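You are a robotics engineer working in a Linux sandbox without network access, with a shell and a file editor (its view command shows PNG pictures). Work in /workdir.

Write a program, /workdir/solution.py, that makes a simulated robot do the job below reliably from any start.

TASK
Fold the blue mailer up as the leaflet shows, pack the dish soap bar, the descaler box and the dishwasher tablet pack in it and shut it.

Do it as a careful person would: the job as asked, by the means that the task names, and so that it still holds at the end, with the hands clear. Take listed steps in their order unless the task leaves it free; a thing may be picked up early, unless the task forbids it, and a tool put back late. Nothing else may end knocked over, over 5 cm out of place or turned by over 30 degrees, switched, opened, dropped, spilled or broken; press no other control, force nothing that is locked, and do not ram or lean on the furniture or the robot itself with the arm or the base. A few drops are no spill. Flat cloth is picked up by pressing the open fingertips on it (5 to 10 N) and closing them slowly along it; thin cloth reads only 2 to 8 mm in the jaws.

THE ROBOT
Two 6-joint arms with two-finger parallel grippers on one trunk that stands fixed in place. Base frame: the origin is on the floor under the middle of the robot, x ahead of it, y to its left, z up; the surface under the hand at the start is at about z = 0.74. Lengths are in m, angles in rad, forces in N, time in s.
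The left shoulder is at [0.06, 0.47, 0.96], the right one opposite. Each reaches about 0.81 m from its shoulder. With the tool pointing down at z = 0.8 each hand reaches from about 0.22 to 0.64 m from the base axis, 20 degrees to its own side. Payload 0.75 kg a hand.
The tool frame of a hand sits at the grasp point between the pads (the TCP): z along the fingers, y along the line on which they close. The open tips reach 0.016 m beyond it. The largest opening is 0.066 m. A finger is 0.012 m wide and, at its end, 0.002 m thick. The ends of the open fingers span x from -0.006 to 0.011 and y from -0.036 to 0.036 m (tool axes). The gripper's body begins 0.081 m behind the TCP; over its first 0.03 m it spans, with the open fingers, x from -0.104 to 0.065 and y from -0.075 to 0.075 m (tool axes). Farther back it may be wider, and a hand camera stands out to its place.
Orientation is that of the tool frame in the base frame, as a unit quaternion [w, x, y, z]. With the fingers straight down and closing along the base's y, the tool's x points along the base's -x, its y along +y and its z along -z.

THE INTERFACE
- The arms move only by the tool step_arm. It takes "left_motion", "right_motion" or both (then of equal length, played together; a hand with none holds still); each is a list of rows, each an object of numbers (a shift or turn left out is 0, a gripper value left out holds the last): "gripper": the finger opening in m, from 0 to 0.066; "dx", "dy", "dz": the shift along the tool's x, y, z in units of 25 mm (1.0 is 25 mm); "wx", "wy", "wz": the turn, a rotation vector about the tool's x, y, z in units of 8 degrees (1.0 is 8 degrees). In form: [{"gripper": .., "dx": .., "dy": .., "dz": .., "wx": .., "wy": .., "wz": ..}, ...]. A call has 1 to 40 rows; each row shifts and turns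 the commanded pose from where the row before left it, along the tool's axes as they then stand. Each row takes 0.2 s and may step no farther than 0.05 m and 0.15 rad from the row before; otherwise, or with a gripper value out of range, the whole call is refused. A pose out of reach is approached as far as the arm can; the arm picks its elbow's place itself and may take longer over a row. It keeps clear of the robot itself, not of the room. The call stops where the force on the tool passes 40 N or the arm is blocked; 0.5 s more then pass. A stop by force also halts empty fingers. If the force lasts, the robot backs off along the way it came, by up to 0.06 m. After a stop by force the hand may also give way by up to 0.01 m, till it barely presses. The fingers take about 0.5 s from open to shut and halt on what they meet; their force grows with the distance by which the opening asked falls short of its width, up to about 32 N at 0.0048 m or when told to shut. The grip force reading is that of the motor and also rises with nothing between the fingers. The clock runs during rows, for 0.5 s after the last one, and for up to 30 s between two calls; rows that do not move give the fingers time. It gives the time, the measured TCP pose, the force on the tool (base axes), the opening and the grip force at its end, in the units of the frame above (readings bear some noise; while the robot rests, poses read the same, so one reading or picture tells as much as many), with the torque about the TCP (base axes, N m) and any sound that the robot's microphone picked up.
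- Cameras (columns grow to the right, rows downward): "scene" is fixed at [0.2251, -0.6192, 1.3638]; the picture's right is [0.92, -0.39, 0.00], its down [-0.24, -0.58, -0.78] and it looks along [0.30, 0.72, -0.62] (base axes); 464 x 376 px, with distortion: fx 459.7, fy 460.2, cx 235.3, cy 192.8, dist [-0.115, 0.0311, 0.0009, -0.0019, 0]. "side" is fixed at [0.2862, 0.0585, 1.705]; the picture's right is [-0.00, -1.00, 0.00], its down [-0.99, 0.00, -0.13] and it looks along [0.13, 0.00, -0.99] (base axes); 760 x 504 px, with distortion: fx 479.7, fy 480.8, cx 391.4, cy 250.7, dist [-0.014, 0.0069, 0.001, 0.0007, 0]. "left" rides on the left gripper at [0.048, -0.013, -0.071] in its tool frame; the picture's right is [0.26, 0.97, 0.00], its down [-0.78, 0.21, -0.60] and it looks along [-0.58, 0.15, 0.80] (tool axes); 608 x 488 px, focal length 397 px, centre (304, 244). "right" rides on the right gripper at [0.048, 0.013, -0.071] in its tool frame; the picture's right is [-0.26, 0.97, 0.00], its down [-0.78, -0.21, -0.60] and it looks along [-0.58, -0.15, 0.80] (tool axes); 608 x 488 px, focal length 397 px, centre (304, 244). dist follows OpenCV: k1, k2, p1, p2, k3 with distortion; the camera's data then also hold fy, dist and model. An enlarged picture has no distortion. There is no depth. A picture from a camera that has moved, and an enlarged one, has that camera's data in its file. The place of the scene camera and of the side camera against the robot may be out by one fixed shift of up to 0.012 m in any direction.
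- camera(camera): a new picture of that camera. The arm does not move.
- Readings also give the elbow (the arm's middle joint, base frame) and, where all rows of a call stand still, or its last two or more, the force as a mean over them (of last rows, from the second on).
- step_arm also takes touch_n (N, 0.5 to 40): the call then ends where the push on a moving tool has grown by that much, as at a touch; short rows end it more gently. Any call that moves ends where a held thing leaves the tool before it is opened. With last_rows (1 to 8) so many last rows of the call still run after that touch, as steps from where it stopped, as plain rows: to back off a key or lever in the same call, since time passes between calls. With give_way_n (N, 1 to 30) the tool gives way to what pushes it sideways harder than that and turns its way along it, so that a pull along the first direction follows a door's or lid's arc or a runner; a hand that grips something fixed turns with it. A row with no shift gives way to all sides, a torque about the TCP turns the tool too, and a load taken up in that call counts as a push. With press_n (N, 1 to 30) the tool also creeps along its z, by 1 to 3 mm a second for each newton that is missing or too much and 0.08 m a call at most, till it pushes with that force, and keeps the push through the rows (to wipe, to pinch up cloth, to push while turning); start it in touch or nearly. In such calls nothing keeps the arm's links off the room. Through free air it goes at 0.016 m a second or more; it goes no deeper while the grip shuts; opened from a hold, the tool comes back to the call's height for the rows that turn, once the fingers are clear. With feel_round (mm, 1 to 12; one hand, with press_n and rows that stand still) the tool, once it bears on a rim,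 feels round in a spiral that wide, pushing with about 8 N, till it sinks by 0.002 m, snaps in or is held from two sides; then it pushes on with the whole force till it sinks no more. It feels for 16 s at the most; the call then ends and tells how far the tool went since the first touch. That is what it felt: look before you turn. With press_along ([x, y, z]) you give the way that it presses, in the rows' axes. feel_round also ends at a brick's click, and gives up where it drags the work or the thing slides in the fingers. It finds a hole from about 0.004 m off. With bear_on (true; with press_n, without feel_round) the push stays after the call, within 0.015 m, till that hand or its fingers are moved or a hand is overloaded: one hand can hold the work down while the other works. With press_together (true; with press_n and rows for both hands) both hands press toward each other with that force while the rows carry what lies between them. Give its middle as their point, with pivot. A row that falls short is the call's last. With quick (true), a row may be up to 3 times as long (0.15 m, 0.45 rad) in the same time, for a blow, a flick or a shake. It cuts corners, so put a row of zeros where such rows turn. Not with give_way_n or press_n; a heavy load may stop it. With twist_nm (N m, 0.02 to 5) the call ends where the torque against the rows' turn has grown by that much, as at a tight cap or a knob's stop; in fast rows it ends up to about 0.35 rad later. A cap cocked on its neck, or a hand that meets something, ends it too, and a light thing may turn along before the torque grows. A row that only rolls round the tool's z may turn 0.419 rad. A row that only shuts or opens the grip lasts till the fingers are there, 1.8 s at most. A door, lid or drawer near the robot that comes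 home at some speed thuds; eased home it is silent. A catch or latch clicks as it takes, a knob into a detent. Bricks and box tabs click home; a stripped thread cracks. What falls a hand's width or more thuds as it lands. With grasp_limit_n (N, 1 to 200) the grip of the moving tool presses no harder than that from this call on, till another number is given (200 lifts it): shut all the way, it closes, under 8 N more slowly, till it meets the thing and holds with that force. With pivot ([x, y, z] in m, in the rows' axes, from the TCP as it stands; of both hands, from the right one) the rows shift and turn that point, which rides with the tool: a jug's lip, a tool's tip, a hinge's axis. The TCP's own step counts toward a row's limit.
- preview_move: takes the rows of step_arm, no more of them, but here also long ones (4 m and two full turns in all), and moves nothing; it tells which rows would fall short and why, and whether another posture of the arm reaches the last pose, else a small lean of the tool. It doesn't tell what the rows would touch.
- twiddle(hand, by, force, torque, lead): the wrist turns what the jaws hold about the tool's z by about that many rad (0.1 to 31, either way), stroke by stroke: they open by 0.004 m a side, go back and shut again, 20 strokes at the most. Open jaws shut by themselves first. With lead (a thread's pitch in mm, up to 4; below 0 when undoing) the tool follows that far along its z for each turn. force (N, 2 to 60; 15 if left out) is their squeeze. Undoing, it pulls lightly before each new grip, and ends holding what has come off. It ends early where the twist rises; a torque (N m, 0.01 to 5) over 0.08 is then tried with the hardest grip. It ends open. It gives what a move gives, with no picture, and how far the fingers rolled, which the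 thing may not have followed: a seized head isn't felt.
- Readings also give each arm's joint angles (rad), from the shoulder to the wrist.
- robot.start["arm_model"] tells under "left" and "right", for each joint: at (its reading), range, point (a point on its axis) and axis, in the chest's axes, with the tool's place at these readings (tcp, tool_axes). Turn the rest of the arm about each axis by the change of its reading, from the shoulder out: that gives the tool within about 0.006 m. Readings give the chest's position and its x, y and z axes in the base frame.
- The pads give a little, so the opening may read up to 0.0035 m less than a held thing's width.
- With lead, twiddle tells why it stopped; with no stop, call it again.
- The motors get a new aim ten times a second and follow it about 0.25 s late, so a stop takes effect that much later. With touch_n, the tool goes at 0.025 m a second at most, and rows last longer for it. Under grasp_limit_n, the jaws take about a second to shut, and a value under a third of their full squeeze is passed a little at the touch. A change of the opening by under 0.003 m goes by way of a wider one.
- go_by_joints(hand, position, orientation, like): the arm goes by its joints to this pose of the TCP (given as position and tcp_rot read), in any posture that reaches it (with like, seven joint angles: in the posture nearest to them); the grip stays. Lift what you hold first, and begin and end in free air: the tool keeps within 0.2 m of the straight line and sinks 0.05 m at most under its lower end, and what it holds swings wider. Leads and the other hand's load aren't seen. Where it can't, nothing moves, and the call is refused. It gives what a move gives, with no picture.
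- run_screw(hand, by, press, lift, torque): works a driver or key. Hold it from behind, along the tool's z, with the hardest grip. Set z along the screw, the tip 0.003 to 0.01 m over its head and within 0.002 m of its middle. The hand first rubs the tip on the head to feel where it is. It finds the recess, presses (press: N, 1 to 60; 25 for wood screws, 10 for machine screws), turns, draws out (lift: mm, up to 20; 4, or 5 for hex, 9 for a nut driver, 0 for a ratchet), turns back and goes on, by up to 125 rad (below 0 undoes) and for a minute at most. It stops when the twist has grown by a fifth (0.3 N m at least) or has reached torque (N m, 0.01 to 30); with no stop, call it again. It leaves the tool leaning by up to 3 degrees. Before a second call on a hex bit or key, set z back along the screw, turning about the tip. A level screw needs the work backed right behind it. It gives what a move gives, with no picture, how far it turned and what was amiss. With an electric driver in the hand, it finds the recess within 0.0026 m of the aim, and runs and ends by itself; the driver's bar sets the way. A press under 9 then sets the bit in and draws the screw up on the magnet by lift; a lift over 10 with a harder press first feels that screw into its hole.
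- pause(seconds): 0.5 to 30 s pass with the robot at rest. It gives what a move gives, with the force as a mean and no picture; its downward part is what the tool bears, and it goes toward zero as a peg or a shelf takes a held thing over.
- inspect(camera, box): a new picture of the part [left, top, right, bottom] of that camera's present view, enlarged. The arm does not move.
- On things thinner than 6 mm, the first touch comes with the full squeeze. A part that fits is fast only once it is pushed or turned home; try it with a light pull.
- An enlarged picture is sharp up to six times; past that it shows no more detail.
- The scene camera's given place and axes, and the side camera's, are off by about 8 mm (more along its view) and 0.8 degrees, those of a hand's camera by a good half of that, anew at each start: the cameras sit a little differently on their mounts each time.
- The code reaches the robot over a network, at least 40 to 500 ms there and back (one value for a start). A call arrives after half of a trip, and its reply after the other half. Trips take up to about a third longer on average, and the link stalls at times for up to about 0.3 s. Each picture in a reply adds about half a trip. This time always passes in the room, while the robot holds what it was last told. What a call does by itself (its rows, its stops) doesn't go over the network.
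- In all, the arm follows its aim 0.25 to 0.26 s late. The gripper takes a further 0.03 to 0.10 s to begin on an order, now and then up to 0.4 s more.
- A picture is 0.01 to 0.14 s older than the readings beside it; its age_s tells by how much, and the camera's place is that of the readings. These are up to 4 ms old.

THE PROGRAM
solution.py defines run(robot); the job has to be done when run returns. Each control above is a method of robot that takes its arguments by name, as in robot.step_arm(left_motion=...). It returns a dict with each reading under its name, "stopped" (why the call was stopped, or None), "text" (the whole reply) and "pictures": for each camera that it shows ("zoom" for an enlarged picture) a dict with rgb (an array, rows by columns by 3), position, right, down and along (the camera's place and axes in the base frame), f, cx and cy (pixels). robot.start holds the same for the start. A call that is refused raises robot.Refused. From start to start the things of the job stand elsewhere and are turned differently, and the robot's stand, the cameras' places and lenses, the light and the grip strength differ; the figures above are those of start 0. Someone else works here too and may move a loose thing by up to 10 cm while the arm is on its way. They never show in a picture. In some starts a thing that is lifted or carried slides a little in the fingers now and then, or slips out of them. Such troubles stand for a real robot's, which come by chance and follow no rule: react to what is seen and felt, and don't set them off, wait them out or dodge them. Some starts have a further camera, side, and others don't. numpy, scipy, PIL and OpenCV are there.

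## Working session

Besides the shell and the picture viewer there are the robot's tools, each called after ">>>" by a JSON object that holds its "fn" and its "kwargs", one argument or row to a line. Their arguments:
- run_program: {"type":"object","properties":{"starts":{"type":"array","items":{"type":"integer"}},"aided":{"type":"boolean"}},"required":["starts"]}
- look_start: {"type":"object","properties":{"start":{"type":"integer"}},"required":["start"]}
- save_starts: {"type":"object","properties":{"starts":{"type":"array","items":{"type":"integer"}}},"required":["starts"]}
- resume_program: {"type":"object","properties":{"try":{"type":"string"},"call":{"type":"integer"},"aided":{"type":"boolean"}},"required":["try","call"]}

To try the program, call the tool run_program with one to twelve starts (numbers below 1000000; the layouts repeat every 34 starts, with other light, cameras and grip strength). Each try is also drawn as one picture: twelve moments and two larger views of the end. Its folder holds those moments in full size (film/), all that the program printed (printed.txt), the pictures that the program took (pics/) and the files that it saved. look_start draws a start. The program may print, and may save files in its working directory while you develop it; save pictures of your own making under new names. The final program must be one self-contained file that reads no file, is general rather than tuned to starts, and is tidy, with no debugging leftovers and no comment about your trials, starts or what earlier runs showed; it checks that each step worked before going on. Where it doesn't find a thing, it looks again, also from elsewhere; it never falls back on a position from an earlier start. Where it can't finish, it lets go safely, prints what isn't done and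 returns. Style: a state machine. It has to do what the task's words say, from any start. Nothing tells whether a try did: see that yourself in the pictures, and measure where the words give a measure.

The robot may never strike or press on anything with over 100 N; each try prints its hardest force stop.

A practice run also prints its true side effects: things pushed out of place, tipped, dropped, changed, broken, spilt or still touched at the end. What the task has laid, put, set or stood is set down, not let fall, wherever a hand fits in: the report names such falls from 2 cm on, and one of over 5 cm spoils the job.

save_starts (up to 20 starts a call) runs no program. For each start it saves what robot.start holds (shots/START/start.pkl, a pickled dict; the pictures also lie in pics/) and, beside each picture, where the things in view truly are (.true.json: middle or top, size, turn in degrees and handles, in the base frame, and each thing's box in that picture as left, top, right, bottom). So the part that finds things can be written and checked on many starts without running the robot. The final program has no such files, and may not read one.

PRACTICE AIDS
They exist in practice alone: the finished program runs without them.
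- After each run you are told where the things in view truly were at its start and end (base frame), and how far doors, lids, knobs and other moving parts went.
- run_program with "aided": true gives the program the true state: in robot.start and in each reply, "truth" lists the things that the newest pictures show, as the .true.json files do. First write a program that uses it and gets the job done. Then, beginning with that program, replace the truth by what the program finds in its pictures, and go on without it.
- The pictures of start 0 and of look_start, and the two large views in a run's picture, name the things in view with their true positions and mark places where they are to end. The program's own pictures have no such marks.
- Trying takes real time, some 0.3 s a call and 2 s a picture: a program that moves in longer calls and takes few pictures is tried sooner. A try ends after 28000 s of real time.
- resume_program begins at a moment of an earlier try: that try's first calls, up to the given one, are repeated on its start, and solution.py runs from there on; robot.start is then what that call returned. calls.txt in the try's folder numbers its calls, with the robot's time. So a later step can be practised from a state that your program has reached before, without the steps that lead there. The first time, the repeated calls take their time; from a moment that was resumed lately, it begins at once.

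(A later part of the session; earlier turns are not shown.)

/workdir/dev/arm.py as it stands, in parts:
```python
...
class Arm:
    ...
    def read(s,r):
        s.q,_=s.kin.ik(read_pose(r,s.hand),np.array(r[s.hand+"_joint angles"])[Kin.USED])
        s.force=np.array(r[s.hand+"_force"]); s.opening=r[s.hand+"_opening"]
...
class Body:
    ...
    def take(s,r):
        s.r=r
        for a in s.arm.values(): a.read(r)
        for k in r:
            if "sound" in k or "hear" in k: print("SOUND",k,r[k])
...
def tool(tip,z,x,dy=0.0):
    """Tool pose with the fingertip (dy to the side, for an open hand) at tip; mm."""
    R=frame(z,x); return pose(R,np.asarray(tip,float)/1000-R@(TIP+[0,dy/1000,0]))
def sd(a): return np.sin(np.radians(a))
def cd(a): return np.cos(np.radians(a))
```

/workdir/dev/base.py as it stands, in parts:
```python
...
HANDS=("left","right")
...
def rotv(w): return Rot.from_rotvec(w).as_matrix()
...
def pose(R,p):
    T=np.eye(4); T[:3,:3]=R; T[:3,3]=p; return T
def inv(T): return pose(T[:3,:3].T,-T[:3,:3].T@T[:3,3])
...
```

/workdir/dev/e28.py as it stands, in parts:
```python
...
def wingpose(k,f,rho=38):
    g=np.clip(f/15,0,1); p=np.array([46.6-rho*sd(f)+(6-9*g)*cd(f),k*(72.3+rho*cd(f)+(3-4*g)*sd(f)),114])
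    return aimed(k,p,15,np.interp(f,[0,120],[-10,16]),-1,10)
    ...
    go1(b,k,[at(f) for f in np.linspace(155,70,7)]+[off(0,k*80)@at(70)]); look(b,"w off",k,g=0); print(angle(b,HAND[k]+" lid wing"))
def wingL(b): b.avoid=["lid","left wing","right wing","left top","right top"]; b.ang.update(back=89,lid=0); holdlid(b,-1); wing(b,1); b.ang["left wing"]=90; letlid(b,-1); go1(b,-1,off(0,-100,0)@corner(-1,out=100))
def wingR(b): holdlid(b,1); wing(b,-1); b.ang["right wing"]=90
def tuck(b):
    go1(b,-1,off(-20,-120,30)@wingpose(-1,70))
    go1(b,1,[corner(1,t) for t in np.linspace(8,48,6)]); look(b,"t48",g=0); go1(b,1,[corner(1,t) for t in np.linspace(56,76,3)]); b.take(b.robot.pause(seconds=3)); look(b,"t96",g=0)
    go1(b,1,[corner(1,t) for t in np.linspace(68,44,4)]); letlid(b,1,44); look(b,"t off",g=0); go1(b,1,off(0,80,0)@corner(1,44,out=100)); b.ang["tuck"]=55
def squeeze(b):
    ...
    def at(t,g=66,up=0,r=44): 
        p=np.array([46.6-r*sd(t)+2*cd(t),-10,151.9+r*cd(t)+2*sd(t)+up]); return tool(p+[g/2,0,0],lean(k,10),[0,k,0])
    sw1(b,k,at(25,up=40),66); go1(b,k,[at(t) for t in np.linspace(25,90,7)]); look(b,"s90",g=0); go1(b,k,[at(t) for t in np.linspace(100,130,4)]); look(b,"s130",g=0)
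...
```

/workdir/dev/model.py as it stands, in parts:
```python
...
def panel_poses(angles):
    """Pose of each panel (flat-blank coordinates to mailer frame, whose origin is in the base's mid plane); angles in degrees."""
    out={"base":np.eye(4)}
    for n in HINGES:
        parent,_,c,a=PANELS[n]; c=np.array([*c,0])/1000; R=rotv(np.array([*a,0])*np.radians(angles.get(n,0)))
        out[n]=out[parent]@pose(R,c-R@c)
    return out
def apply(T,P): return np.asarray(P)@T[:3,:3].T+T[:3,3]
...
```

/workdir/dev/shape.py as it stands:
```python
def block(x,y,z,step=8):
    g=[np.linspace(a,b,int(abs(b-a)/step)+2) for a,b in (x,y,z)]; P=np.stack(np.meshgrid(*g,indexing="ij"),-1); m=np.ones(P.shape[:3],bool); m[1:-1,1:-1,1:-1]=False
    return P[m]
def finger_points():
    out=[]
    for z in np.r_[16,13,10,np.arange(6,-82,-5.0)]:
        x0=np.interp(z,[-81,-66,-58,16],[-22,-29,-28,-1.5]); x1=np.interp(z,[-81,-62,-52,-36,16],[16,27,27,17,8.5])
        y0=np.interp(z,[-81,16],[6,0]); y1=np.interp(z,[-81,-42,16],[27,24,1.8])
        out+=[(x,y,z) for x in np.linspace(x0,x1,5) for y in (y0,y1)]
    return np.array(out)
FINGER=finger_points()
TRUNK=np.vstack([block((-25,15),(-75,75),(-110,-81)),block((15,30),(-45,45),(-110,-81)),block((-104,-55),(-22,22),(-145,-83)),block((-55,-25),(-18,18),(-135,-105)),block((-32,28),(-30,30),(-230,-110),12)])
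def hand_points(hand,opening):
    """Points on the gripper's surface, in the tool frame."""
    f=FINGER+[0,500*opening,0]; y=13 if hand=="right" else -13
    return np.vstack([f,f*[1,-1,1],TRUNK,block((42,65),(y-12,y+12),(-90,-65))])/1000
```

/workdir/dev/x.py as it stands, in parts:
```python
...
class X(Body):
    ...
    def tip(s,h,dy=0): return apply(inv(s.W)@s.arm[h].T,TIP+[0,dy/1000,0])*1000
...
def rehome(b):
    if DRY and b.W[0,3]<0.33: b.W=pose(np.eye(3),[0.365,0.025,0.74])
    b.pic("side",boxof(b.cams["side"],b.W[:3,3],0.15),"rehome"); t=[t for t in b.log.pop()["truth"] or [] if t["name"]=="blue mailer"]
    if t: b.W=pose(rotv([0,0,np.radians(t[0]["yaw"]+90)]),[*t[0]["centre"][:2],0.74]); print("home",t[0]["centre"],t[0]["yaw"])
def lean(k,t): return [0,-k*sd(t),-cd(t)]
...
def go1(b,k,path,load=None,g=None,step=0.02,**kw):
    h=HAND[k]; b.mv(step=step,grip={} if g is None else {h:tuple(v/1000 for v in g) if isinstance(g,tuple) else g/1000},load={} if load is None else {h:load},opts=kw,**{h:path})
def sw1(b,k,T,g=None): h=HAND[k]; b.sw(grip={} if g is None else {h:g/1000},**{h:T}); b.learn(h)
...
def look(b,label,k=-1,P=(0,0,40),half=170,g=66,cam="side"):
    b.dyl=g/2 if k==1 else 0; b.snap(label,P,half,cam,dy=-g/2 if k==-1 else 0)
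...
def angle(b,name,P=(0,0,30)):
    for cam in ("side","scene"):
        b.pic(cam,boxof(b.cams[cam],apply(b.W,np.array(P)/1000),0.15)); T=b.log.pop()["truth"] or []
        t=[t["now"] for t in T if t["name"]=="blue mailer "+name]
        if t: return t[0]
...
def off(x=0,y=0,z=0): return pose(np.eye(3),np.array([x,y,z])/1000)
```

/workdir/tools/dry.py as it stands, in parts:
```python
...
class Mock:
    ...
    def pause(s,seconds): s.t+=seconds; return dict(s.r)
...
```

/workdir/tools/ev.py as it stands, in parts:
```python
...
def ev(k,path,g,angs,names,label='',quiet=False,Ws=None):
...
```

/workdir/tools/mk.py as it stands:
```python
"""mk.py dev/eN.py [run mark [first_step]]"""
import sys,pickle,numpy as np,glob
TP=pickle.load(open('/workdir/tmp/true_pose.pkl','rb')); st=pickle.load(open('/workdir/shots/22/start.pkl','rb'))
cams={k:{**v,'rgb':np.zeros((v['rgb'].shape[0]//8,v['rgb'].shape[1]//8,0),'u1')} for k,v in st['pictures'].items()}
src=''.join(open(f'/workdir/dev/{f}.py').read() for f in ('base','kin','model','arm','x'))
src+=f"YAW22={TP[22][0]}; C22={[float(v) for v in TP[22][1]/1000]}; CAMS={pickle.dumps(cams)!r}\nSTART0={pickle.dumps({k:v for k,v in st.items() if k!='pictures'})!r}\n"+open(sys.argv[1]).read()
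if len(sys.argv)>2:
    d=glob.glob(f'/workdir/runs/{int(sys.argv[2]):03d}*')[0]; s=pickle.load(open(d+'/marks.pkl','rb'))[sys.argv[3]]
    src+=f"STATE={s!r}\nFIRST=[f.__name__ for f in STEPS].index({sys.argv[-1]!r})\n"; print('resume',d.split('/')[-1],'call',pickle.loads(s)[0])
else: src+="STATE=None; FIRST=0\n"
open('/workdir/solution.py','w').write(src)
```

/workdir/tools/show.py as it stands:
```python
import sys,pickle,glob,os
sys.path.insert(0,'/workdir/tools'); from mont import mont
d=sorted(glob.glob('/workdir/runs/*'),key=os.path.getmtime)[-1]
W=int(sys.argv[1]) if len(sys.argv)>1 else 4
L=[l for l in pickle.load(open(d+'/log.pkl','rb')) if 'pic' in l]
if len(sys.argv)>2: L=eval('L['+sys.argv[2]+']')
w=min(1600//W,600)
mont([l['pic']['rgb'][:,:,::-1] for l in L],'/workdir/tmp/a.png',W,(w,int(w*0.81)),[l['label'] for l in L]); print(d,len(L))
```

```bash
cd /workdir; sed -i 's/-10,151.9+r\*cd(t)+2\*sd(t)+up\]); return tool(p+\[g\/2,0,0\],lean(k,10)/-0.8*up,154+r*cd(t)+2*sd(t)+0.6*up]); return tool(p+[g\/2,0,0],lean(k,32)/' dev/e28.py; python3 tools/mk.py dev/e28.py 55 wingL && python3 tools/dry.py 2>&1 | cut -c1-170 | tail -6
```

```text
resume 055_start22 call 317
  call 28 ['tuck:503', 'go1:348'] gap 9000 plate 97 low 86 {'l:left wing': 6}
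  call 29 ['tuck:504', 'go1:348'] gap 9000 plate 97 low 89 {'l:left wing': 7}
  call 37 ['squeeze:510', 'go1:348'] gap 9000 plate 100 low 109 {'r:lid': 0}
  call 38 ['squeeze:510', 'go1:348'] gap 9000 plate 100 low 108 {'r:lid': 0}

dry ok 40 calls 102 s
```

>>> {"fn": "resume_program", "kwargs": {
  "try": "055_start22",
  "call": 317,
  "aided": true
}}

```text
start 22: the program ran to its end; ended at 529 s after 72 calls; force stops 0; side effects: none; picture: runs/058_start22/film.png
truly, at the start (base frame, m): blue mailer middle [0.305, 0.025, 0.741], turned -91.0 degrees; dish soap bar middle [0.287, 0.337, 0.749], turned -31.0 degrees; blue mailer inside top [0.309, 0.025, 0.743], turned -91.0 degrees; descaler box middle [0.521, 0.192, 0.748], turned -110.0 degrees; dishwasher tablet pack middle [0.476, -0.189, 0.748], turned -54.0 degrees; vent tube middle [0.442, 0.425, 0.8], turned -90.0 degrees; vent tube middle [0.372, 0.425, 0.8], turned -90.0 degrees; vent tube middle [0.512, 0.425, 0.8], turned -90.0 degrees; blue mailer right wall top middle [0.303, -0.125, 0.741], turned to -0.0 degrees (shut 90.0, open 0.0); blue mailer right outer wall middle [0.304, -0.09, 0.741], turned to -0.0 degrees (shut 90.0, open 0.0); blue mailer right back ear middle [0.379, -0.075, 0.741], turned to 0.0 degrees (shut 90.0, open 0.0); blue mailer right inner wall middle [0.303, -0.159, 0.741], turned to -0.0 degrees (shut 90.0, open 0.0); blue mailer right front ear middle [0.229, -0.074, 0.741], turned to -0.0 degrees (shut 90.0, open 0.0); blue mailer right lid wing middle [0.456, -0.071, 0.741], turned to 0.0 degrees (shut 90.0, open 0.0); blue mailer back wall middle [0.382, 0.024, 0.741], turned to -0.0 degrees (shut 90.0, open 0.0); blue mailer front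 wall middle [0.228, 0.026, 0.741], turned to 0.0 degrees (shut 90.0, open 0.0)
truly, at the end (base frame, m): blue mailer middle [0.448, 0.025, 0.741], turned -81.0 degrees; dish soap bar middle [0.441, 0.025, 0.769], turned -173.0 degrees; blue mailer inside top [0.452, 0.025, 0.743], turned -81.0 degrees; descaler box middle [0.435, 0.059, 0.751], turned -172.0 degrees; dishwasher tablet pack middle [0.445, 0.001, 0.751], turned -171.0 degrees; blue mailer tuck flap middle [0.422, 0.02, 0.88], turned to 62.5 degrees (shut 90.0, open 0.0); blue mailer lid middle [0.47, 0.028, 0.843], turned to 28.3 degrees (shut 90.0, open 0.0); blue mailer right lid wing middle [0.462, -0.042, 0.831], turned to 99.0 degrees (shut 90.0, open 0.0); blue mailer right wall top middle [0.461, -0.055, 0.805], turned to 83.4 degrees (shut 90.0, open 0.0); blue mailer left lid wing middle [0.441, 0.093, 0.831], turned to 98.9 degrees (shut 90.0, open 0.0); blue mailer front wall middle [0.401, 0.017, 0.773], turned to 86.7 degrees (shut 90.0, open 0.0); blue mailer right front ear middle [0.434, -0.059, 0.772], turned to 89.3 degrees (shut 90.0, open 0.0); blue mailer right inner wall middle [0.46, -0.051, 0.775], turned to 95.9 degrees (shut 90.0, open 0.0); blue mailer left wall top middle [0.436, 0.104, 0.805], turned to 82.1 degrees (shut 90.0, open 0.0); blue mailer right outer wall middle [0.461, -0.058, 0.773], turned to 89.6 degrees (shut 90.0, open 0.0); vent tube middle [0.372, 0.425, 0.8], turned -90.0 degrees
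truly, parts that move: blue mailer right wall top turns from 90 (shut) to 0 (open) degrees: -0 at the start, -0 to 83.6 on the way, 83.4 at the end; blue mailer right outer wall turns from 90 (shut) to 0 (open) degrees: -0 at the start, -0 to 89.6 on the way, 89.6 at the end; blue mailer right back ear turns from 90 (shut) to 0 (open) degrees: 0 at the start, 0 to 89.3 on the way, 89.3 at the end; blue mailer right inner wall turns from 90 (shut) to 0 (open) degrees: -0 at the start, -0 to 95.9 on the way, 95.9 at the end; blue mailer right front ear turns from 90 (shut) to 0 (open) degrees: -0 at the start, -0 to 89.3 on the way, 89.3 at the end; blue mailer right lid wing turns from 90 (shut) to 0 (open) degrees: 0 at the start, 0 to 172 on the way, 99 at the end; blue mailer back wall turns from 90 (shut) to 0 (open) degrees: -0 at the start, -0 to 91.2 on the way, 91.2 at the end; blue mailer front wall turns from 90 (shut) to 0 (open) degrees: 0 at the start, 0 to 86.7 on the way, 86.7 at the end
 5 R 45 -234 204 / 3 -0 -1 | Lback ear=89 Lfront ear=89 Linner=98 Louter=90 Ltop=82 Lwing=99 M[-1  0  1] y6 t0 Rtop=84 back=87 lid=6 tuck flap=-2
0.0021
home [0.371, 0.015, 0.741] -84.0
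w45 L 44 36 179 / 2 -0 7 R 25 -105 114 / 5 0 -2 | Ltop=82 Lwing=99 M[-3  1  1] y3 t0 Rback ear=89 Rfront ear=89 Rinner=96 Router=90 Rtop=84 Rwing=34 back=87 lid=6 tuck flap=-2
w105 L 44 37 179 / 2 -1 6 R 14 -65 113 / 3 -1 -2 | Ltop=82 Lwing=99 M[-3  1  1] y3 t0 Rfront ear=89 Rinner=96 Router=90 Rtop=84 Rwing=105 back=87 front=87 lid=6 tuck flap=-2
w170 L 46 37 179 / 4 -3 6 R 35 -32 110 / -5 -2 2 | Ltop=82 Lwing=99 M[1 0 2] y6 t0 Rfront ear=89 Rinner=96 Router=90 Rtop=84 Rwing=172 back=87 front=87 lid=6 tuck flap=-2
172.0
w off L 46 37 179 / 2 -1 7 R 12 -164 114 / 3 1 -4 | Lback ear=89 Linner=98 Ltop=82 Lwing=99 M[1 1 1] y6 t0 Rfront ear=89 Rinner=96 Router=90 Rtop=84 Rwing=99 lid=6 tuck flap=-2
99.3
t48 L 25 37 170 / -0 4 11 R -11 -204 144 / 1 2 -1 | Lback ear=89 Lfront ear=89 Linner=98 Louter=90 Ltop=82 Lwing=99 M[1 1 2] y4 t1 Rwing=99 back=87 front=87 lid=9 tuck flap=42
t96 L 18 35 158 / -0 2 10 R -11 -205 144 / 2 1 -2 | Lback ear=89 Lfront ear=89 Linner=98 Louter=90 Ltop=82 Lwing=99 M[1 0 1] y4 t0 Rwing=99 back=87 front=87 lid=8 tuck flap=71
t off L 13 132 190 / 2 -1 -3 R -11 -205 144 / 2 0 -2 | Lback ear=89 Lfront ear=89 Linner=98 Louter=90 Ltop=82 Lwing=99 M[1 0 1] y4 t0 Router=90 Rtop=84 Rwing=99 lid=2 tuck flap=38
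home [0.372, 0.015, 0.741] -86.0
s90 L 2 213 191 / 1 -0 -2 R 39 -1 162 / -0 -1 5 | Linner=97 Ltop=82 Lwing=99 M[0 0 1] y4 t0 Rinner=96 Router=90 Rtop=84 Rwing=99 back=91 front=87 lid=10 tuck flap=61
s130 L 2 213 191 / 1 0 -1 R 43 3 137 / -5 -6 7 | Linner=97 Ltop=82 Lwing=99 M[3 2 2] y3 t1 Rinner=96 Router=90 Rtop=84 Rwing=99 back=91 front=87 lid=6 tuck flap=116
STOP stopped in row 6 (right hand): the held thing left the tool; the commanded pose is now the measured one
s180 L 2 214 192 / 0 1 1 R 42 5 120 / 3 4 2 | Lfront ear=89 Linner=97 Ltop=82 Lwing=99 M[67  4  1] y8 t0 Rinner=96 Router=90 Rtop=83 Rwing=99 back=91 front=87 lid=52 tuck flap=63
0.0 62.8
s off L 2 214 191 / 0 0 1 R 40 -28 215 / 4 4 1 | Ltop=82 Lwing=99 M[77  5  1] y9 t0 Rfront ear=89 Rinner=96 Router=90 Rtop=83 Rwing=99 back=91 front=87 lid=28 tuck flap=62
s off L 2 214 191 / 0 0 1 R 40 -28 215 / 4 4 1 | Ltop=82 Lwing=99 M[77  5  1] y9 t0 Rfront ear=89 Rinner=96 Router=90 Rtop=83 Rwing=99 front=87 lid=28 tuck flap=62
marks {'wingL': 317, 'wingR': 342, 'tuck': 362, 'squeeze': 373, 'end': 389}
```

```bash
cd /workdir; cat > tools/pr.sh <<'EOF'
#!/bin/bash
d=$(ls -dt /workdir/runs/* | head -1); sed 's/[LR]\(front\|back\) ear=[0-9]* *//g; s/[LR]\(inner\|outer\|top\)=[0-9]* *//g' $d/printed.txt
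EOF
chmod +x tools/pr.sh; tools/pr.sh; python3 tools/show.py 4
```

```text
home [0.373, 0.017, 0.741] -85.0
lid held L -8 192 144 / 1 -2 -1 R 45 -38 177 / 3 4 7 | M[-1 -1  1] y5 t0 back=86 lid=6
0.0017
home [0.372, 0.016, 0.741] -85.0
w45 L 23 101 114 / 4 0 -3 R 44 -37 177 / 1 1 9 | Lwing=40 M[-3 -2  1] y7 t0 back=86 lid=6
w105 L 13 63 113 / -1 4 -0 R 44 -37 177 / 3 1 7 | Lwing=110 M[-3 -2  1] y7 t0 back=86 lid=6
w170 L 35 30 112 / -5 1 2 R 45 -37 177 / 2 3 6 | Lwing=172 M[ 0 -1  2] y5 t0 back=86 front=87 lid=6
172.0
w off L 10 163 113 / 2 -1 -2 R 45 -37 178 / 1 2 7 | Lwing=99 M[ 0 -1  1] y6 t0 lid=6
99.2
home [0.372, 0.015, 0.741] -84.0
lid held L 46 37 179 / 4 -3 5 R 45 -234 204 / 3 -0 -1 | Lwing=99 M[-1  0  1] y6 t0 back=87 lid=6 tuck flap=-2
0.0021
home [0.371, 0.015, 0.741] -84.0
w45 L 44 36 179 / 2 -0 7 R 25 -105 114 / 5 0 -2 | Lwing=99 M[-3  1  1] y3 t0 Rwing=34 back=87 lid=6 tuck flap=-2
w105 L 44 37 179 / 2 -1 6 R 14 -65 113 / 3 -1 -2 | Lwing=99 M[-3  1  1] y3 t0 Rwing=105 back=87 front=87 lid=6 tuck flap=-2
w170 L 46 37 179 / 4 -3 6 R 35 -32 110 / -5 -2 2 | Lwing=99 M[1 0 2] y6 t0 Rwing=172 back=87 front=87 lid=6 tuck flap=-2
172.0
w off L 46 37 179 / 2 -1 7 R 12 -164 114 / 3 1 -4 | Lwing=99 M[1 1 1] y6 t0 Rwing=99 lid=6 tuck flap=-2
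99.3
t48 L 25 37 170 / -0 4 11 R -11 -204 144 / 1 2 -1 | Lwing=99 M[1 1 2] y4 t1 Rwing=99 back=87 front=87 lid=9 tuck flap=42
t96 L 18 35 158 / -0 2 10 R -11 -205 144 / 2 1 -2 | Lwing=99 M[1 0 1] y4 t0 Rwing=99 back=87 front=87 lid=8 tuck flap=71
t off L 13 132 190 / 2 -1 -3 R -11 -205 144 / 2 0 -2 | Lwing=99 M[1 0 1] y4 t0 Rwing=99 lid=2 tuck flap=38
home [0.372, 0.015, 0.741] -86.0
s90 L 2 213 191 / 1 -0 -2 R 39 -1 162 / -0 -1 5 | Lwing=99 M[0 0 1] y4 t0 Rwing=99 back=91 front=87 lid=10 tuck flap=61
s130 L 2 213 191 / 1 0 -1 R 43 3 137 / -5 -6 7 | Lwing=99 M[3 2 2] y3 t1 Rwing=99 back=91 front=87 lid=6 tuck flap=116
STOP stopped in row 6 (right hand): the held thing left the tool; the commanded pose is now the measured one
s180 L 2 214 192 / 0 1 1 R 42 5 120 / 3 4 2 | Lwing=99 M[67  4  1] y8 t0 Rwing=99 back=91 front=87 lid=52 tuck flap=63
0.0 62.8
s off L 2 214 191 / 0 0 1 R 40 -28 215 / 4 4 1 | Lwing=99 M[77  5  1] y9 t0 Rwing=99 back=91 front=87 lid=28 tuck flap=62
s off L 2 214 191 / 0 0 1 R 40 -28 215 / 4 4 1 | Lwing=99 M[77  5  1] y9 t0 Rwing=99 front=87 lid=28 tuck flap=62
marks {'wingL': 317, 'wingR': 342, 'tuck': 362, 'squeeze': 373, 'end': 389}
/workdir/runs/058_start22 18
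```

```bash
cd /workdir
cat > tmp/t.py <<'EOF'
exec(open('/workdir/tools/ev.py').read())
def on(name,**a): return off(z=1.4)@panel_poses({k.replace("_"," "):v for k,v in a.items()})[name]
def corner(k,t,lam,u,r,sg=1,back=89,lid=0):
    d=np.array([-cd(lam),-k*sd(lam),0]); return on("tuck",back=back,lid=lid,tuck=t)@tool(np.array([196+r,k*u,0]),d,sg*np.array([sd(lam),-k*cd(lam),0]))
box={'back':89,'front':86,'lid':0,**{h+' '+n:a for h in HANDS for n,a in (('outer',90),('top',83),('inner',97),('back ear',90),('front ear',90),('wing',99))}}
Ws=[pose(rotv([0,0,np.radians(a)]),[x,y,0.74]) for x,y,a in ((0.375,0.0,0),(0.37,-0.03,5),(0.385,0.025,-5))]
for lam,u,r in ((76,36,28),(76,38,34),(85,38,36)):
  for t in (76,85,92,100):
    C=[(0,0),(0,t/2),(0,t),(20,t),(42,t)]
    ev(1,[corner(1,tt,lam,u,r,lid=l) for l,tt in C],3,lambda i:{**box,'tuck':C[i][1],'lid':C[i][0]},['lid','left wing','left top','front'],f'{lam} {u} {r} t={t}',Ws=Ws)
def straddle(l,t,r,pitch,y=-12,ln=28,back=90):
    F=apply(on("tuck",back=back,lid=l,tuck=t),np.array([196+r,y,-1.4])/1000)*1000; L=on("lid",back=back,lid=l); c=np.array([cd(pitch),0,sd(pitch)])
    g=((L[:3,3]*1000+L[:3,:3]@[108.4,0,-1.4]-F)@L[:3,2])/(c@L[:3,2]); s=apply(inv(L),(F+g*c)/1000)[0]*1000-108.4
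    R=rotv([0,-np.radians(pitch),0]); return tool(F+g/2*c+R@[0,0,5*sd(ln)],R@lean(-1,ln),[0,-1,0]),g,s,F
for pitch in (0,12,22):
  for l,t,r in ((42,88,38),(44,102,38),(48,114,38),(56,114,32),(63,108,26)):
    T,g,s,F=straddle(l,t,r,pitch); tip=apply(on("tuck",back=90,lid=l,tuck=t),[0.2527,0,0])*1000
    ev(-1,[T],g,{**box,'back':90,'tuck':t,'lid':l},['right top','front','right wing'],f'p{pitch} {l} {t} g={g:.0f} s={s:.0f} F={F.round()} tip={tip.round()}',Ws=Ws)
  print(cKDTree(apply(straddle(42,88,38,pitch)[0],hand_points('right',0.066))).query(apply(corner(1,88,76,38,34,lid=42),hand_points('left',0.02)))[0].min())
EOF
python3 tmp/t.py
```

```text
76 36 28 t=76 l bad 0 margin 16 q3-6 [(96, 121), (94, 158), (49, 86), (-110, 50)] low 32 plate 48 {'lid': 18, 'left wing': 5, 'left top': 19, 'front': 19}
76 36 28 t=85 l bad 0 margin 18 q3-6 [(96, 119), (94, 156), (50, 88), (-119, 50)] low 29 plate 54 {'lid': 18, 'left wing': 1, 'left top': 11, 'front': 15}
76 36 28 t=92 l bad 0 margin 20 q3-6 [(96, 118), (94, 155), (51, 90), (-126, 50)] low 28 plate 59 {'lid': 18, 'left wing': 0, 'left top': 8, 'front': 16}
76 36 28 t=100 l bad 0 margin 19 q3-6 [(96, 117), (94, 154), (51, 91), (-133, 50)] low 25 plate 68 {'lid': 15, 'left wing': 0, 'left top': 6, 'front': 19}
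76 38 34 t=76 l bad 0 margin 16 q3-6 [(96, 121), (93, 159), (49, 87), (-111, 51)] low 29 plate 43 {'left wing': 8, 'left top': 20, 'front': 19}
76 38 34 t=85 l bad 0 margin 18 q3-6 [(96, 120), (93, 157), (50, 89), (-120, 51)] low 25 plate 49 {'left wing': 4, 'left top': 10, 'front': 13}
76 38 34 t=92 l bad 0 margin 19 q3-6 [(96, 119), (93, 155), (51, 91), (-126, 51)] low 24 plate 55 {'lid': 24, 'left wing': 1, 'left top': 6, 'front': 13}
76 38 34 t=100 l bad 0 margin 18 q3-6 [(96, 118), (93, 154), (51, 92), (-134, 51)] low 20 plate 64 {'lid': 21, 'left wing': 0, 'left top': 4, 'front': 17}
85 38 36 t=76 l bad 0 margin 25 q3-6 [(97, 119), (102, 146), (60, 82), (-107, 44)] low 37 plate 66 {'lid': 21, 'left wing': 6, 'left top': 21, 'front': 23}
85 38 36 t=85 l bad 0 margin 24 q3-6 [(97, 118), (102, 145), (60, 83), (-116, 44)] low 35 plate 72 {'lid': 20, 'left wing': 2, 'left top': 14, 'front': 19}
85 38 36 t=92 l bad 0 margin 23 q3-6 [(97, 116), (102, 144), (60, 84), (-123, 44)] low 36 plate 77 {'lid': 20, 'left wing': 0, 'left top': 12, 'front': 21}
85 38 36 t=100 l bad 0 margin 22 q3-6 [(97, 115), (102, 143), (60, 84), (-130, 44)] low 38 plate 75 {'lid': 17, 'left wing': 0, 'left top': 9, 'front': 24}
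p0 42 88 g=53 s=55 F=[-43. -12. 106.] tip=[-57.   0.  93.] r bad 0 margin 35 q3-6 [(81, 94), (22, 30), (41, 42), (-67, -46)] low 146 plate 108 {}
p0 44 102 g=54 s=44 F=[-38. -12.  97.] tip=[-47.   0.  80.] r bad 0 margin 34 q3-6 [(80, 93), (22, 31), (41, 42), (-68, -47)] low 137 plate 112 {}
p0 48 114 g=55 s=33 F=[-33. -12.  87.] tip=[-37.   0.  69.] r bad 0 margin 33 q3-6 [(80, 92), (23, 31), (40, 41), (-69, -48)] low 127 plate 118 {}
p0 56 114 g=56 s=30 F=[-34. -12.  82.] tip=[-37.   0.  57.] r bad 0 margin 32 q3-6 [(80, 92), (23, 32), (40, 41), (-70, -49)] low 122 plate 117 {'front': 22}
p0 63 108 g=59 s=29 F=[-38. -12.  79.] tip=[-41.   0.  48.] r bad 0 margin 32 q3-6 [(81, 93), (24, 32), (39, 40), (-70, -49)] low 119 plate 114 {'front': 17}
0.044535512577053474
p12 42 88 g=45 s=68 F=[-43. -12. 106.] tip=[-57.   0.  93.] r bad 0 margin 39 q3-6 [(88, 102), (6, 23), (28, 30), (-64, -35)] low 141 plate 89 {}
p12 44 102 g=46 s=57 F=[-38. -12.  97.] tip=[-47.   0.  80.] r bad 0 margin 38 q3-6 [(88, 102), (7, 24), (27, 29), (-66, -37)] low 132 plate 91 {}
p12 48 114 g=45 s=47 F=[-33. -12.  87.] tip=[-37.   0.  69.] r bad 0 margin 37 q3-6 [(87, 101), (8, 26), (26, 28), (-68, -38)] low 122 plate 92 {}
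p12 56 114 g=43 s=46 F=[-34. -12.  82.] tip=[-37.   0.  57.] r bad 0 margin 36 q3-6 [(88, 102), (8, 26), (25, 28), (-68, -38)] low 117 plate 90 {'front': 22}
p12 63 108 g=42 s=48 F=[-38. -12.  79.] tip=[-41.   0.  48.] r bad 0 margin 36 q3-6 [(89, 103), (7, 27), (24, 27), (-69, -37)] low 114 plate 85 {'front': 17}
0.04519838003601752
p22 42 88 g=42 s=76 F=[-43. -12. 106.] tip=[-57.   0.  93.] r bad 0 margin 41 q3-6 [(93, 108), (-15, 9), (16, 24), (-53, -17)] low 136 plate 75 {}
p22 44 102 g=42 s=65 F=[-38. -12.  97.] tip=[-47.   0.  80.] r bad 0 margin 40 q3-6 [(93, 108), (-15, 11), (15, 22), (-55, -17)] low 126 plate 76 {}
p22 48 114 g=41 s=56 F=[-33. -12.  87.] tip=[-37.   0.  69.] r bad 0 margin 39 q3-6 [(93, 108), (-15, 13), (14, 21), (-58, -18)] low 117 plate 77 {}
p22 56 114 g=38 s=55 F=[-34. -12.  82.] tip=[-37.   0.  57.] r bad 0 margin 38 q3-6 [(93, 108), (-16, 13), (13, 20), (-58, -16)] low 111 plate 72 {'front': 22}
p22 63 108 g=35 s=58 F=[-38. -12.  79.] tip=[-41.   0.  48.] r bad 0 margin 38 q3-6 [(94, 109), (-18, 13), (12, 20), (-57, -14)] low 108 plate 67 {'front': 17}
0.04590001759715062
```

```bash
cd /workdir; python3 - <<'EOF'
s=open('dev/e28.py').read()
s=s[:s.index("def tuck(b)")]+'''
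def straddle(l,t,r,pitch=12,up=0,y=-8,ln=22,back=90):
    F=apply(on("tuck",back=back,lid=l,tuck=t),np.array([196+r,y,-1.4])/1000)*1000; L=on("lid",back=back,lid=l); c=np.array([cd(pitch),0,sd(pitch)])
    g=((L[:3,3]*1000+L[:3,:3]@[108.4,0,-1.4]-F)@L[:3,2])/(c@L[:3,2]); R=rotv([0,-np.radians(pitch),0]); d=R@lean(-1,ln)
    return tool(F+g/2*c-up*d,d,[0,1,0])
def toppose(l,dz=0,s=68,y=38): return tool(apply(on("lid",back=90,lid=l),[(108.4+s)/1000,y/1000,-0.0014])*1000+[0,0,dz+3],lean(1,42),[0,1,0])
def tuck(b):
    go1(b,-1,off(-20,-120,30)@wingpose(-1,70))
    go1(b,1,[corner(1,t) for t in np.linspace(8,82,10)]); look(b,"t82",g=0); b.ang.update(tuck=82,lid=42); b.avoid=["left top","right top","front"]
    go1(b,1,[corner(1,82,lid=l) for l in np.linspace(6,42,7)]); look(b,"l42",g=0); rehome(b)
def lead(b):
    sw1(b,-1,straddle(42,82,40,up=55),66); go1(b,-1,straddle(42,82,40)); go1(b,-1,[straddle(42,84,40)]*2,g=45); look(b,"straddled",g=0,half=120)
    go1(b,1,[corner(1,82,lid=42)]*2,g=16,load=[0,0,0]); go1(b,1,corner(1,82,lid=42,out=110)); look(b,"L off",g=0,half=120)
    for c in ((44,102,39),(48,116,38),(56,114,32),(63,108,26)): go1(b,-1,straddle(*c),step=0.005,load=[0,0,-6]); look(b,str(c),g=0,half=120)
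    look(b,"in",g=0,half=120,cam="scene")
def shut(b):
    rehome(b); sw1(b,1,off(0,60)@toppose(63,40),0); go1(b,1,[toppose(63,15),toppose(63)],step=0.01); go1(b,1,toppose(66),load=[0,0,-4]); look(b,"L on",g=0,half=120)
    go1(b,-1,[straddle(63,108,26)]*2,g=66,load=[0,0,0]); go1(b,-1,straddle(63,108,26,up=90)); look(b,"R off",g=0,half=120)
    go1(b,1,[toppose(l) for l in (72,78,84,90)],load=[0,0,-10]); b.take(b.robot.pause(seconds=3)); look(b,"pressed",g=0,half=120); print(angle(b,"lid"))
    go1(b,1,toppose(90,3),load=[0,0,0]); go1(b,1,[toppose(90,20),off(0,80)@toppose(90,70)],step=0.005); look(b,"free",g=0,half=120); b.take(b.robot.pause(seconds=10)); look(b,"free",g=0,half=120,cam="scene"); print(angle(b,"lid"))
STEPS=[tuck,lead,shut]
'''
open('dev/e29.py','w').write(s)
EOF
python3 tools/mk.py dev/e29.py 58 tuck && python3 tools/dry.py 2>&1 | cut -c1-170
```

```text
resume 058_start22 call 362
  call 2 ['tuck:509', 'go1:348'] gap 9000 plate 99 low 81 {'l:left wing': 2}
  call 7 ['lead:513', 'go1:348'] gap 40 plate 48 low 30 {'l:left top': 9}

dry ok 20 calls 54 s
```

>>> {"fn": "resume_program", "kwargs": {
  "try": "058_start22",
  "call": 362,
  "aided": true
}}

```text
start 22: the program ran to its end; ended at 544 s after 40 calls; force stops 0; side effects: none; picture: runs/059_start22/film.png
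truly, at the start (base frame, m): blue mailer middle [0.305, 0.025, 0.741], turned -91.0 degrees; dish soap bar middle [0.287, 0.337, 0.749], turned -31.0 degrees; blue mailer inside top [0.309, 0.025, 0.743], turned -91.0 degrees; descaler box middle [0.521, 0.192, 0.748], turned -110.0 degrees; dishwasher tablet pack middle [0.476, -0.189, 0.748], turned -54.0 degrees; vent tube middle [0.442, 0.425, 0.8], turned -90.0 degrees; vent tube middle [0.372, 0.425, 0.8], turned -90.0 degrees; vent tube middle [0.512, 0.425, 0.8], turned -90.0 degrees; blue mailer right wall top middle [0.303, -0.125, 0.741], turned to -0.0 degrees (shut 90.0, open 0.0); blue mailer right outer wall middle [0.304, -0.09, 0.741], turned to -0.0 degrees (shut 90.0, open 0.0); blue mailer right back ear middle [0.379, -0.075, 0.741], turned to 0.0 degrees (shut 90.0, open 0.0); blue mailer right inner wall middle [0.303, -0.159, 0.741], turned to -0.0 degrees (shut 90.0, open 0.0); blue mailer right front ear middle [0.229, -0.074, 0.741], turned to -0.0 degrees (shut 90.0, open 0.0); blue mailer right lid wing middle [0.456, -0.071, 0.741], turned to 0.0 degrees (shut 90.0, open 0.0); blue mailer back wall middle [0.382, 0.024, 0.741], turned to -0.0 degrees (shut 90.0, open 0.0); blue mailer front wall middle [0.228, 0.026, 0.741], turned to 0.0 degrees (shut 90.0, open 0.0)
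truly, at the end (base frame, m): blue mailer middle [0.413, 0.015, 0.741], turned -82.0 degrees; dish soap bar middle [0.417, 0.016, 0.769], turned -172.0 degrees; blue mailer inside top [0.417, 0.015, 0.743], turned -82.0 degrees; descaler box middle [0.412, 0.049, 0.751], turned -171.0 degrees; dishwasher tablet pack middle [0.417, -0.008, 0.751], turned -173.0 degrees; blue mailer tuck flap middle [0.364, 0.007, 0.872], turned to -2.4 degrees (shut 90.0, open 0.0); blue mailer left lid wing middle [0.399, 0.082, 0.811], turned to 98.9 degrees (shut 90.0, open 0.0); blue mailer left wall top middle [0.402, 0.094, 0.805], turned to 82.0 degrees (shut 90.0, open 0.0); blue mailer right lid wing middle [0.419, -0.054, 0.811], turned to 99.0 degrees (shut 90.0, open 0.0); blue mailer lid middle [0.422, 0.016, 0.83], turned to 53.5 degrees (shut 90.0, open 0.0); blue mailer right wall top middle [0.425, -0.065, 0.805], turned to 83.5 degrees (shut 90.0, open 0.0); blue mailer left front ear middle [0.373, 0.09, 0.773], turned to 89.3 degrees (shut 90.0, open 0.0); blue mailer left outer wall middle [0.401, 0.097, 0.773], turned to 89.6 degrees (shut 90.0, open 0.0); blue mailer left inner wall middle [0.402, 0.09, 0.775], turned to 97.3 degrees (shut 90.0, open 0.0); blue mailer left back ear middle [0.426, 0.098, 0.771], turned to 89.4 degrees (shut 90.0, open 0.0); blue mailer front wall middle [0.366, 0.008, 0.773], turned to 85.0 degrees (shut 90.0, open 0.0)
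truly, parts that move: blue mailer right wall top turns from 90 (shut) to 0 (open) degrees: -0 at the start, -0 to 83.6 on the way, 83.5 at the end; blue mailer right outer wall turns from 90 (shut) to 0 (open) degrees: -0 at the start, -0 to 89.6 on the way, 89.6 at the end; blue mailer right back ear turns from 90 (shut) to 0 (open) degrees: 0 at the start, 0 to 0 on the way, 0 at the end; blue mailer right inner wall turns from 90 (shut) to 0 (open) degrees: -0 at the start, -0 to 95.8 on the way, 95.8 at the end; blue mailer right front ear turns from 90 (shut) to 0 (open) degrees: -0 at the start, -0 to 89.3 on the way, 89.3 at the end; blue mailer right lid wing turns from 90 (shut) to 0 (open) degrees: 0 at the start, 0 to 172 on the way, 99 at the end; blue mailer back wall turns from 90 (shut) to 0 (open) degrees: -0 at the start, -0 to 91.2 on the way, 91.2 at the end; blue mailer front wall turns from 90 (shut) to 0 (open) degrees: 0 at the start, 0 to 86.7 on the way, 85 at the end
 Rwing=99 back=87 front=87 lid=9 tuck flap=75
l42 L -39 37 104 / -1 2 4 R -10 -205 144 / 1 -0 -2 | Lback ear=89 Linner=97 Louter=90 Ltop=82 Lwing=99 M[ 5 -3  2] y2 t0 Rtop=84 Rwing=99 back=90 front=87 lid=53 tuck flap=68
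home [0.376, 0.013, 0.742] -88.0
straddled L -47 35 103 / -1 2 2 R -24 -8 111 / -3 -5 2 | Lback ear=89 Linner=97 Louter=90 Ltop=82 Lwing=99 M[1 0 2] y3 t0 Rinner=96 Rtop=84 Rwing=99 front=87 lid=53 tuck flap=68
L off L -56 143 100 / 1 -1 1 R -24 -6 113 / -3 -3 2 | Lfront ear=89 Louter=90 Ltop=82 Lwing=99 M[8 0 1] y1 t0 Rinner=96 Router=90 Rtop=84 Rwing=99 front=87 lid=56 tuck flap=52
(44, 102, 39) L -57 143 101 / 2 -0 1 R -23 -8 92 / -3 -2 2 | Lfront ear=89 Ltop=82 Lwing=99 M[15 -2  1] y2 t0 Rinner=96 Router=90 Rtop=84 Rwing=99 back=91 front=87 lid=67 tuck flap=52
(48, 116, 38) L -57 143 100 / 0 -1 1 R -16 -11 81 / -4 -3 3 | Lfront ear=89 Ltop=82 Lwing=99 M[23 -2  1] y5 t0 Rinner=96 Router=90 Rtop=84 Rwing=99 back=91 front=87 lid=73 tuck flap=51
(56, 114, 32) L -57 143 100 / 1 0 1 R -17 -11 77 / -1 1 3 | Lfront ear=89 Ltop=82 Lwing=99 M[24 -2  1] y5 t0 Rinner=96 Router=90 Rtop=84 Rwing=99 back=91 front=87 lid=77 tuck flap=45
(63, 108, 26) L -57 143 100 / 1 -1 0 R -18 -11 73 / 2 4 2 | Lfront ear=89 Ltop=82 Lwing=99 M[24 -2  1] y5 t0 Rinner=96 Router=90 Rtop=84 Rwing=99 back=91 front=87 lid=80 tuck flap=40
in L -57 143 100 / 1 -1 0 R -18 -11 73 / 2 4 2 | Ltop=82 Lwing=99 M[24 -2  1] y5 t0 Rfront ear=89 Rinner=96 Router=90 Rtop=84 Rwing=99 back=91 front=87 lid=80 tuck flap=40
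home [0.4, 0.012, 0.741] -85.0
L on L -19 40 89 / 0 1 0 R -44 -8 73 / 2 2 2 | Lback ear=89 Linner=97 Louter=90 Ltop=82 Lwing=99 M[-1  0  1] y5 t0 Rinner=96 Rtop=84 Rwing=99 front=87 lid=80 tuck flap=38
R off L -19 40 88 / 0 0 2 R -34 -41 165 / 3 4 -1 | Lback ear=89 Linner=97 Louter=90 Ltop=82 Lwing=99 M[15  2  1] y8 t0 Rtop=84 Rwing=99 back=91 front=87 lid=75 tuck flap=38
pressed L -22 40 69 / -2 4 17 R -34 -42 164 / 3 3 -1 | Lback ear=89 Linner=97 Louter=90 Ltop=82 Lwing=99 M[15  1  1] y9 t0 Rtop=84 Rwing=99 back=91 front=85 lid=89 tuck flap=-17
89.1
free L -24 117 139 / 1 -2 -2 R -34 -43 165 / 0 2 -1 | Lback ear=89 Lfront ear=89 Linner=97 Louter=90 Ltop=82 Lwing=99 M[13  2  1] y8 t0 Rtop=84 Rwing=99 front=85 lid=54 tuck flap=-2
free L -25 118 140 / 1 -1 -0 R -34 -44 165 / 1 1 -1 | Lback ear=89 Linner=97 Louter=90 Ltop=82 Lwing=99 M[13  2  1] y8 t0 Rfront ear=89 Rtop=84 Rwing=99 front=85 lid=54 tuck flap=-2
53.5
marks {'tuck': 362, 'lead': 368, 'shut': 384, 'end': 402}
```

```bash
cd /workdir; tools/pr.sh | head -7; python3 tools/show.py 4
```

```text
t82 L 18 35 155 / 0 2 10 R -10 -205 144 / 2 1 -2 | Lwing=99 M[ 3 -1  1] y3 t0 Rwing=99 back=87 front=87 lid=9 tuck flap=75
l42 L -39 37 104 / -1 2 4 R -10 -205 144 / 1 -0 -2 | Lwing=99 M[ 5 -3  2] y2 t0 Rwing=99 back=90 front=87 lid=53 tuck flap=68
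home [0.376, 0.013, 0.742] -88.0
straddled L -47 35 103 / -1 2 2 R -24 -8 111 / -3 -5 2 | Lwing=99 M[1 0 2] y3 t0 Rwing=99 front=87 lid=53 tuck flap=68
L off L -56 143 100 / 1 -1 1 R -24 -6 113 / -3 -3 2 | Lwing=99 M[8 0 1] y1 t0 Rwing=99 front=87 lid=56 tuck flap=52
(44, 102, 39) L -57 143 101 / 2 -0 1 R -23 -8 92 / -3 -2 2 | Lwing=99 M[15 -2  1] y2 t0 Rwing=99 back=91 front=87 lid=67 tuck flap=52
(48, 116, 38) L -57 143 100 / 0 -1 1 R -16 -11 81 / -4 -3 3 | Lwing=99 M[23 -2  1] y5 t0 Rwing=99 back=91 front=87 lid=73 tuck flap=51
/workdir/runs/059_start22 14
```

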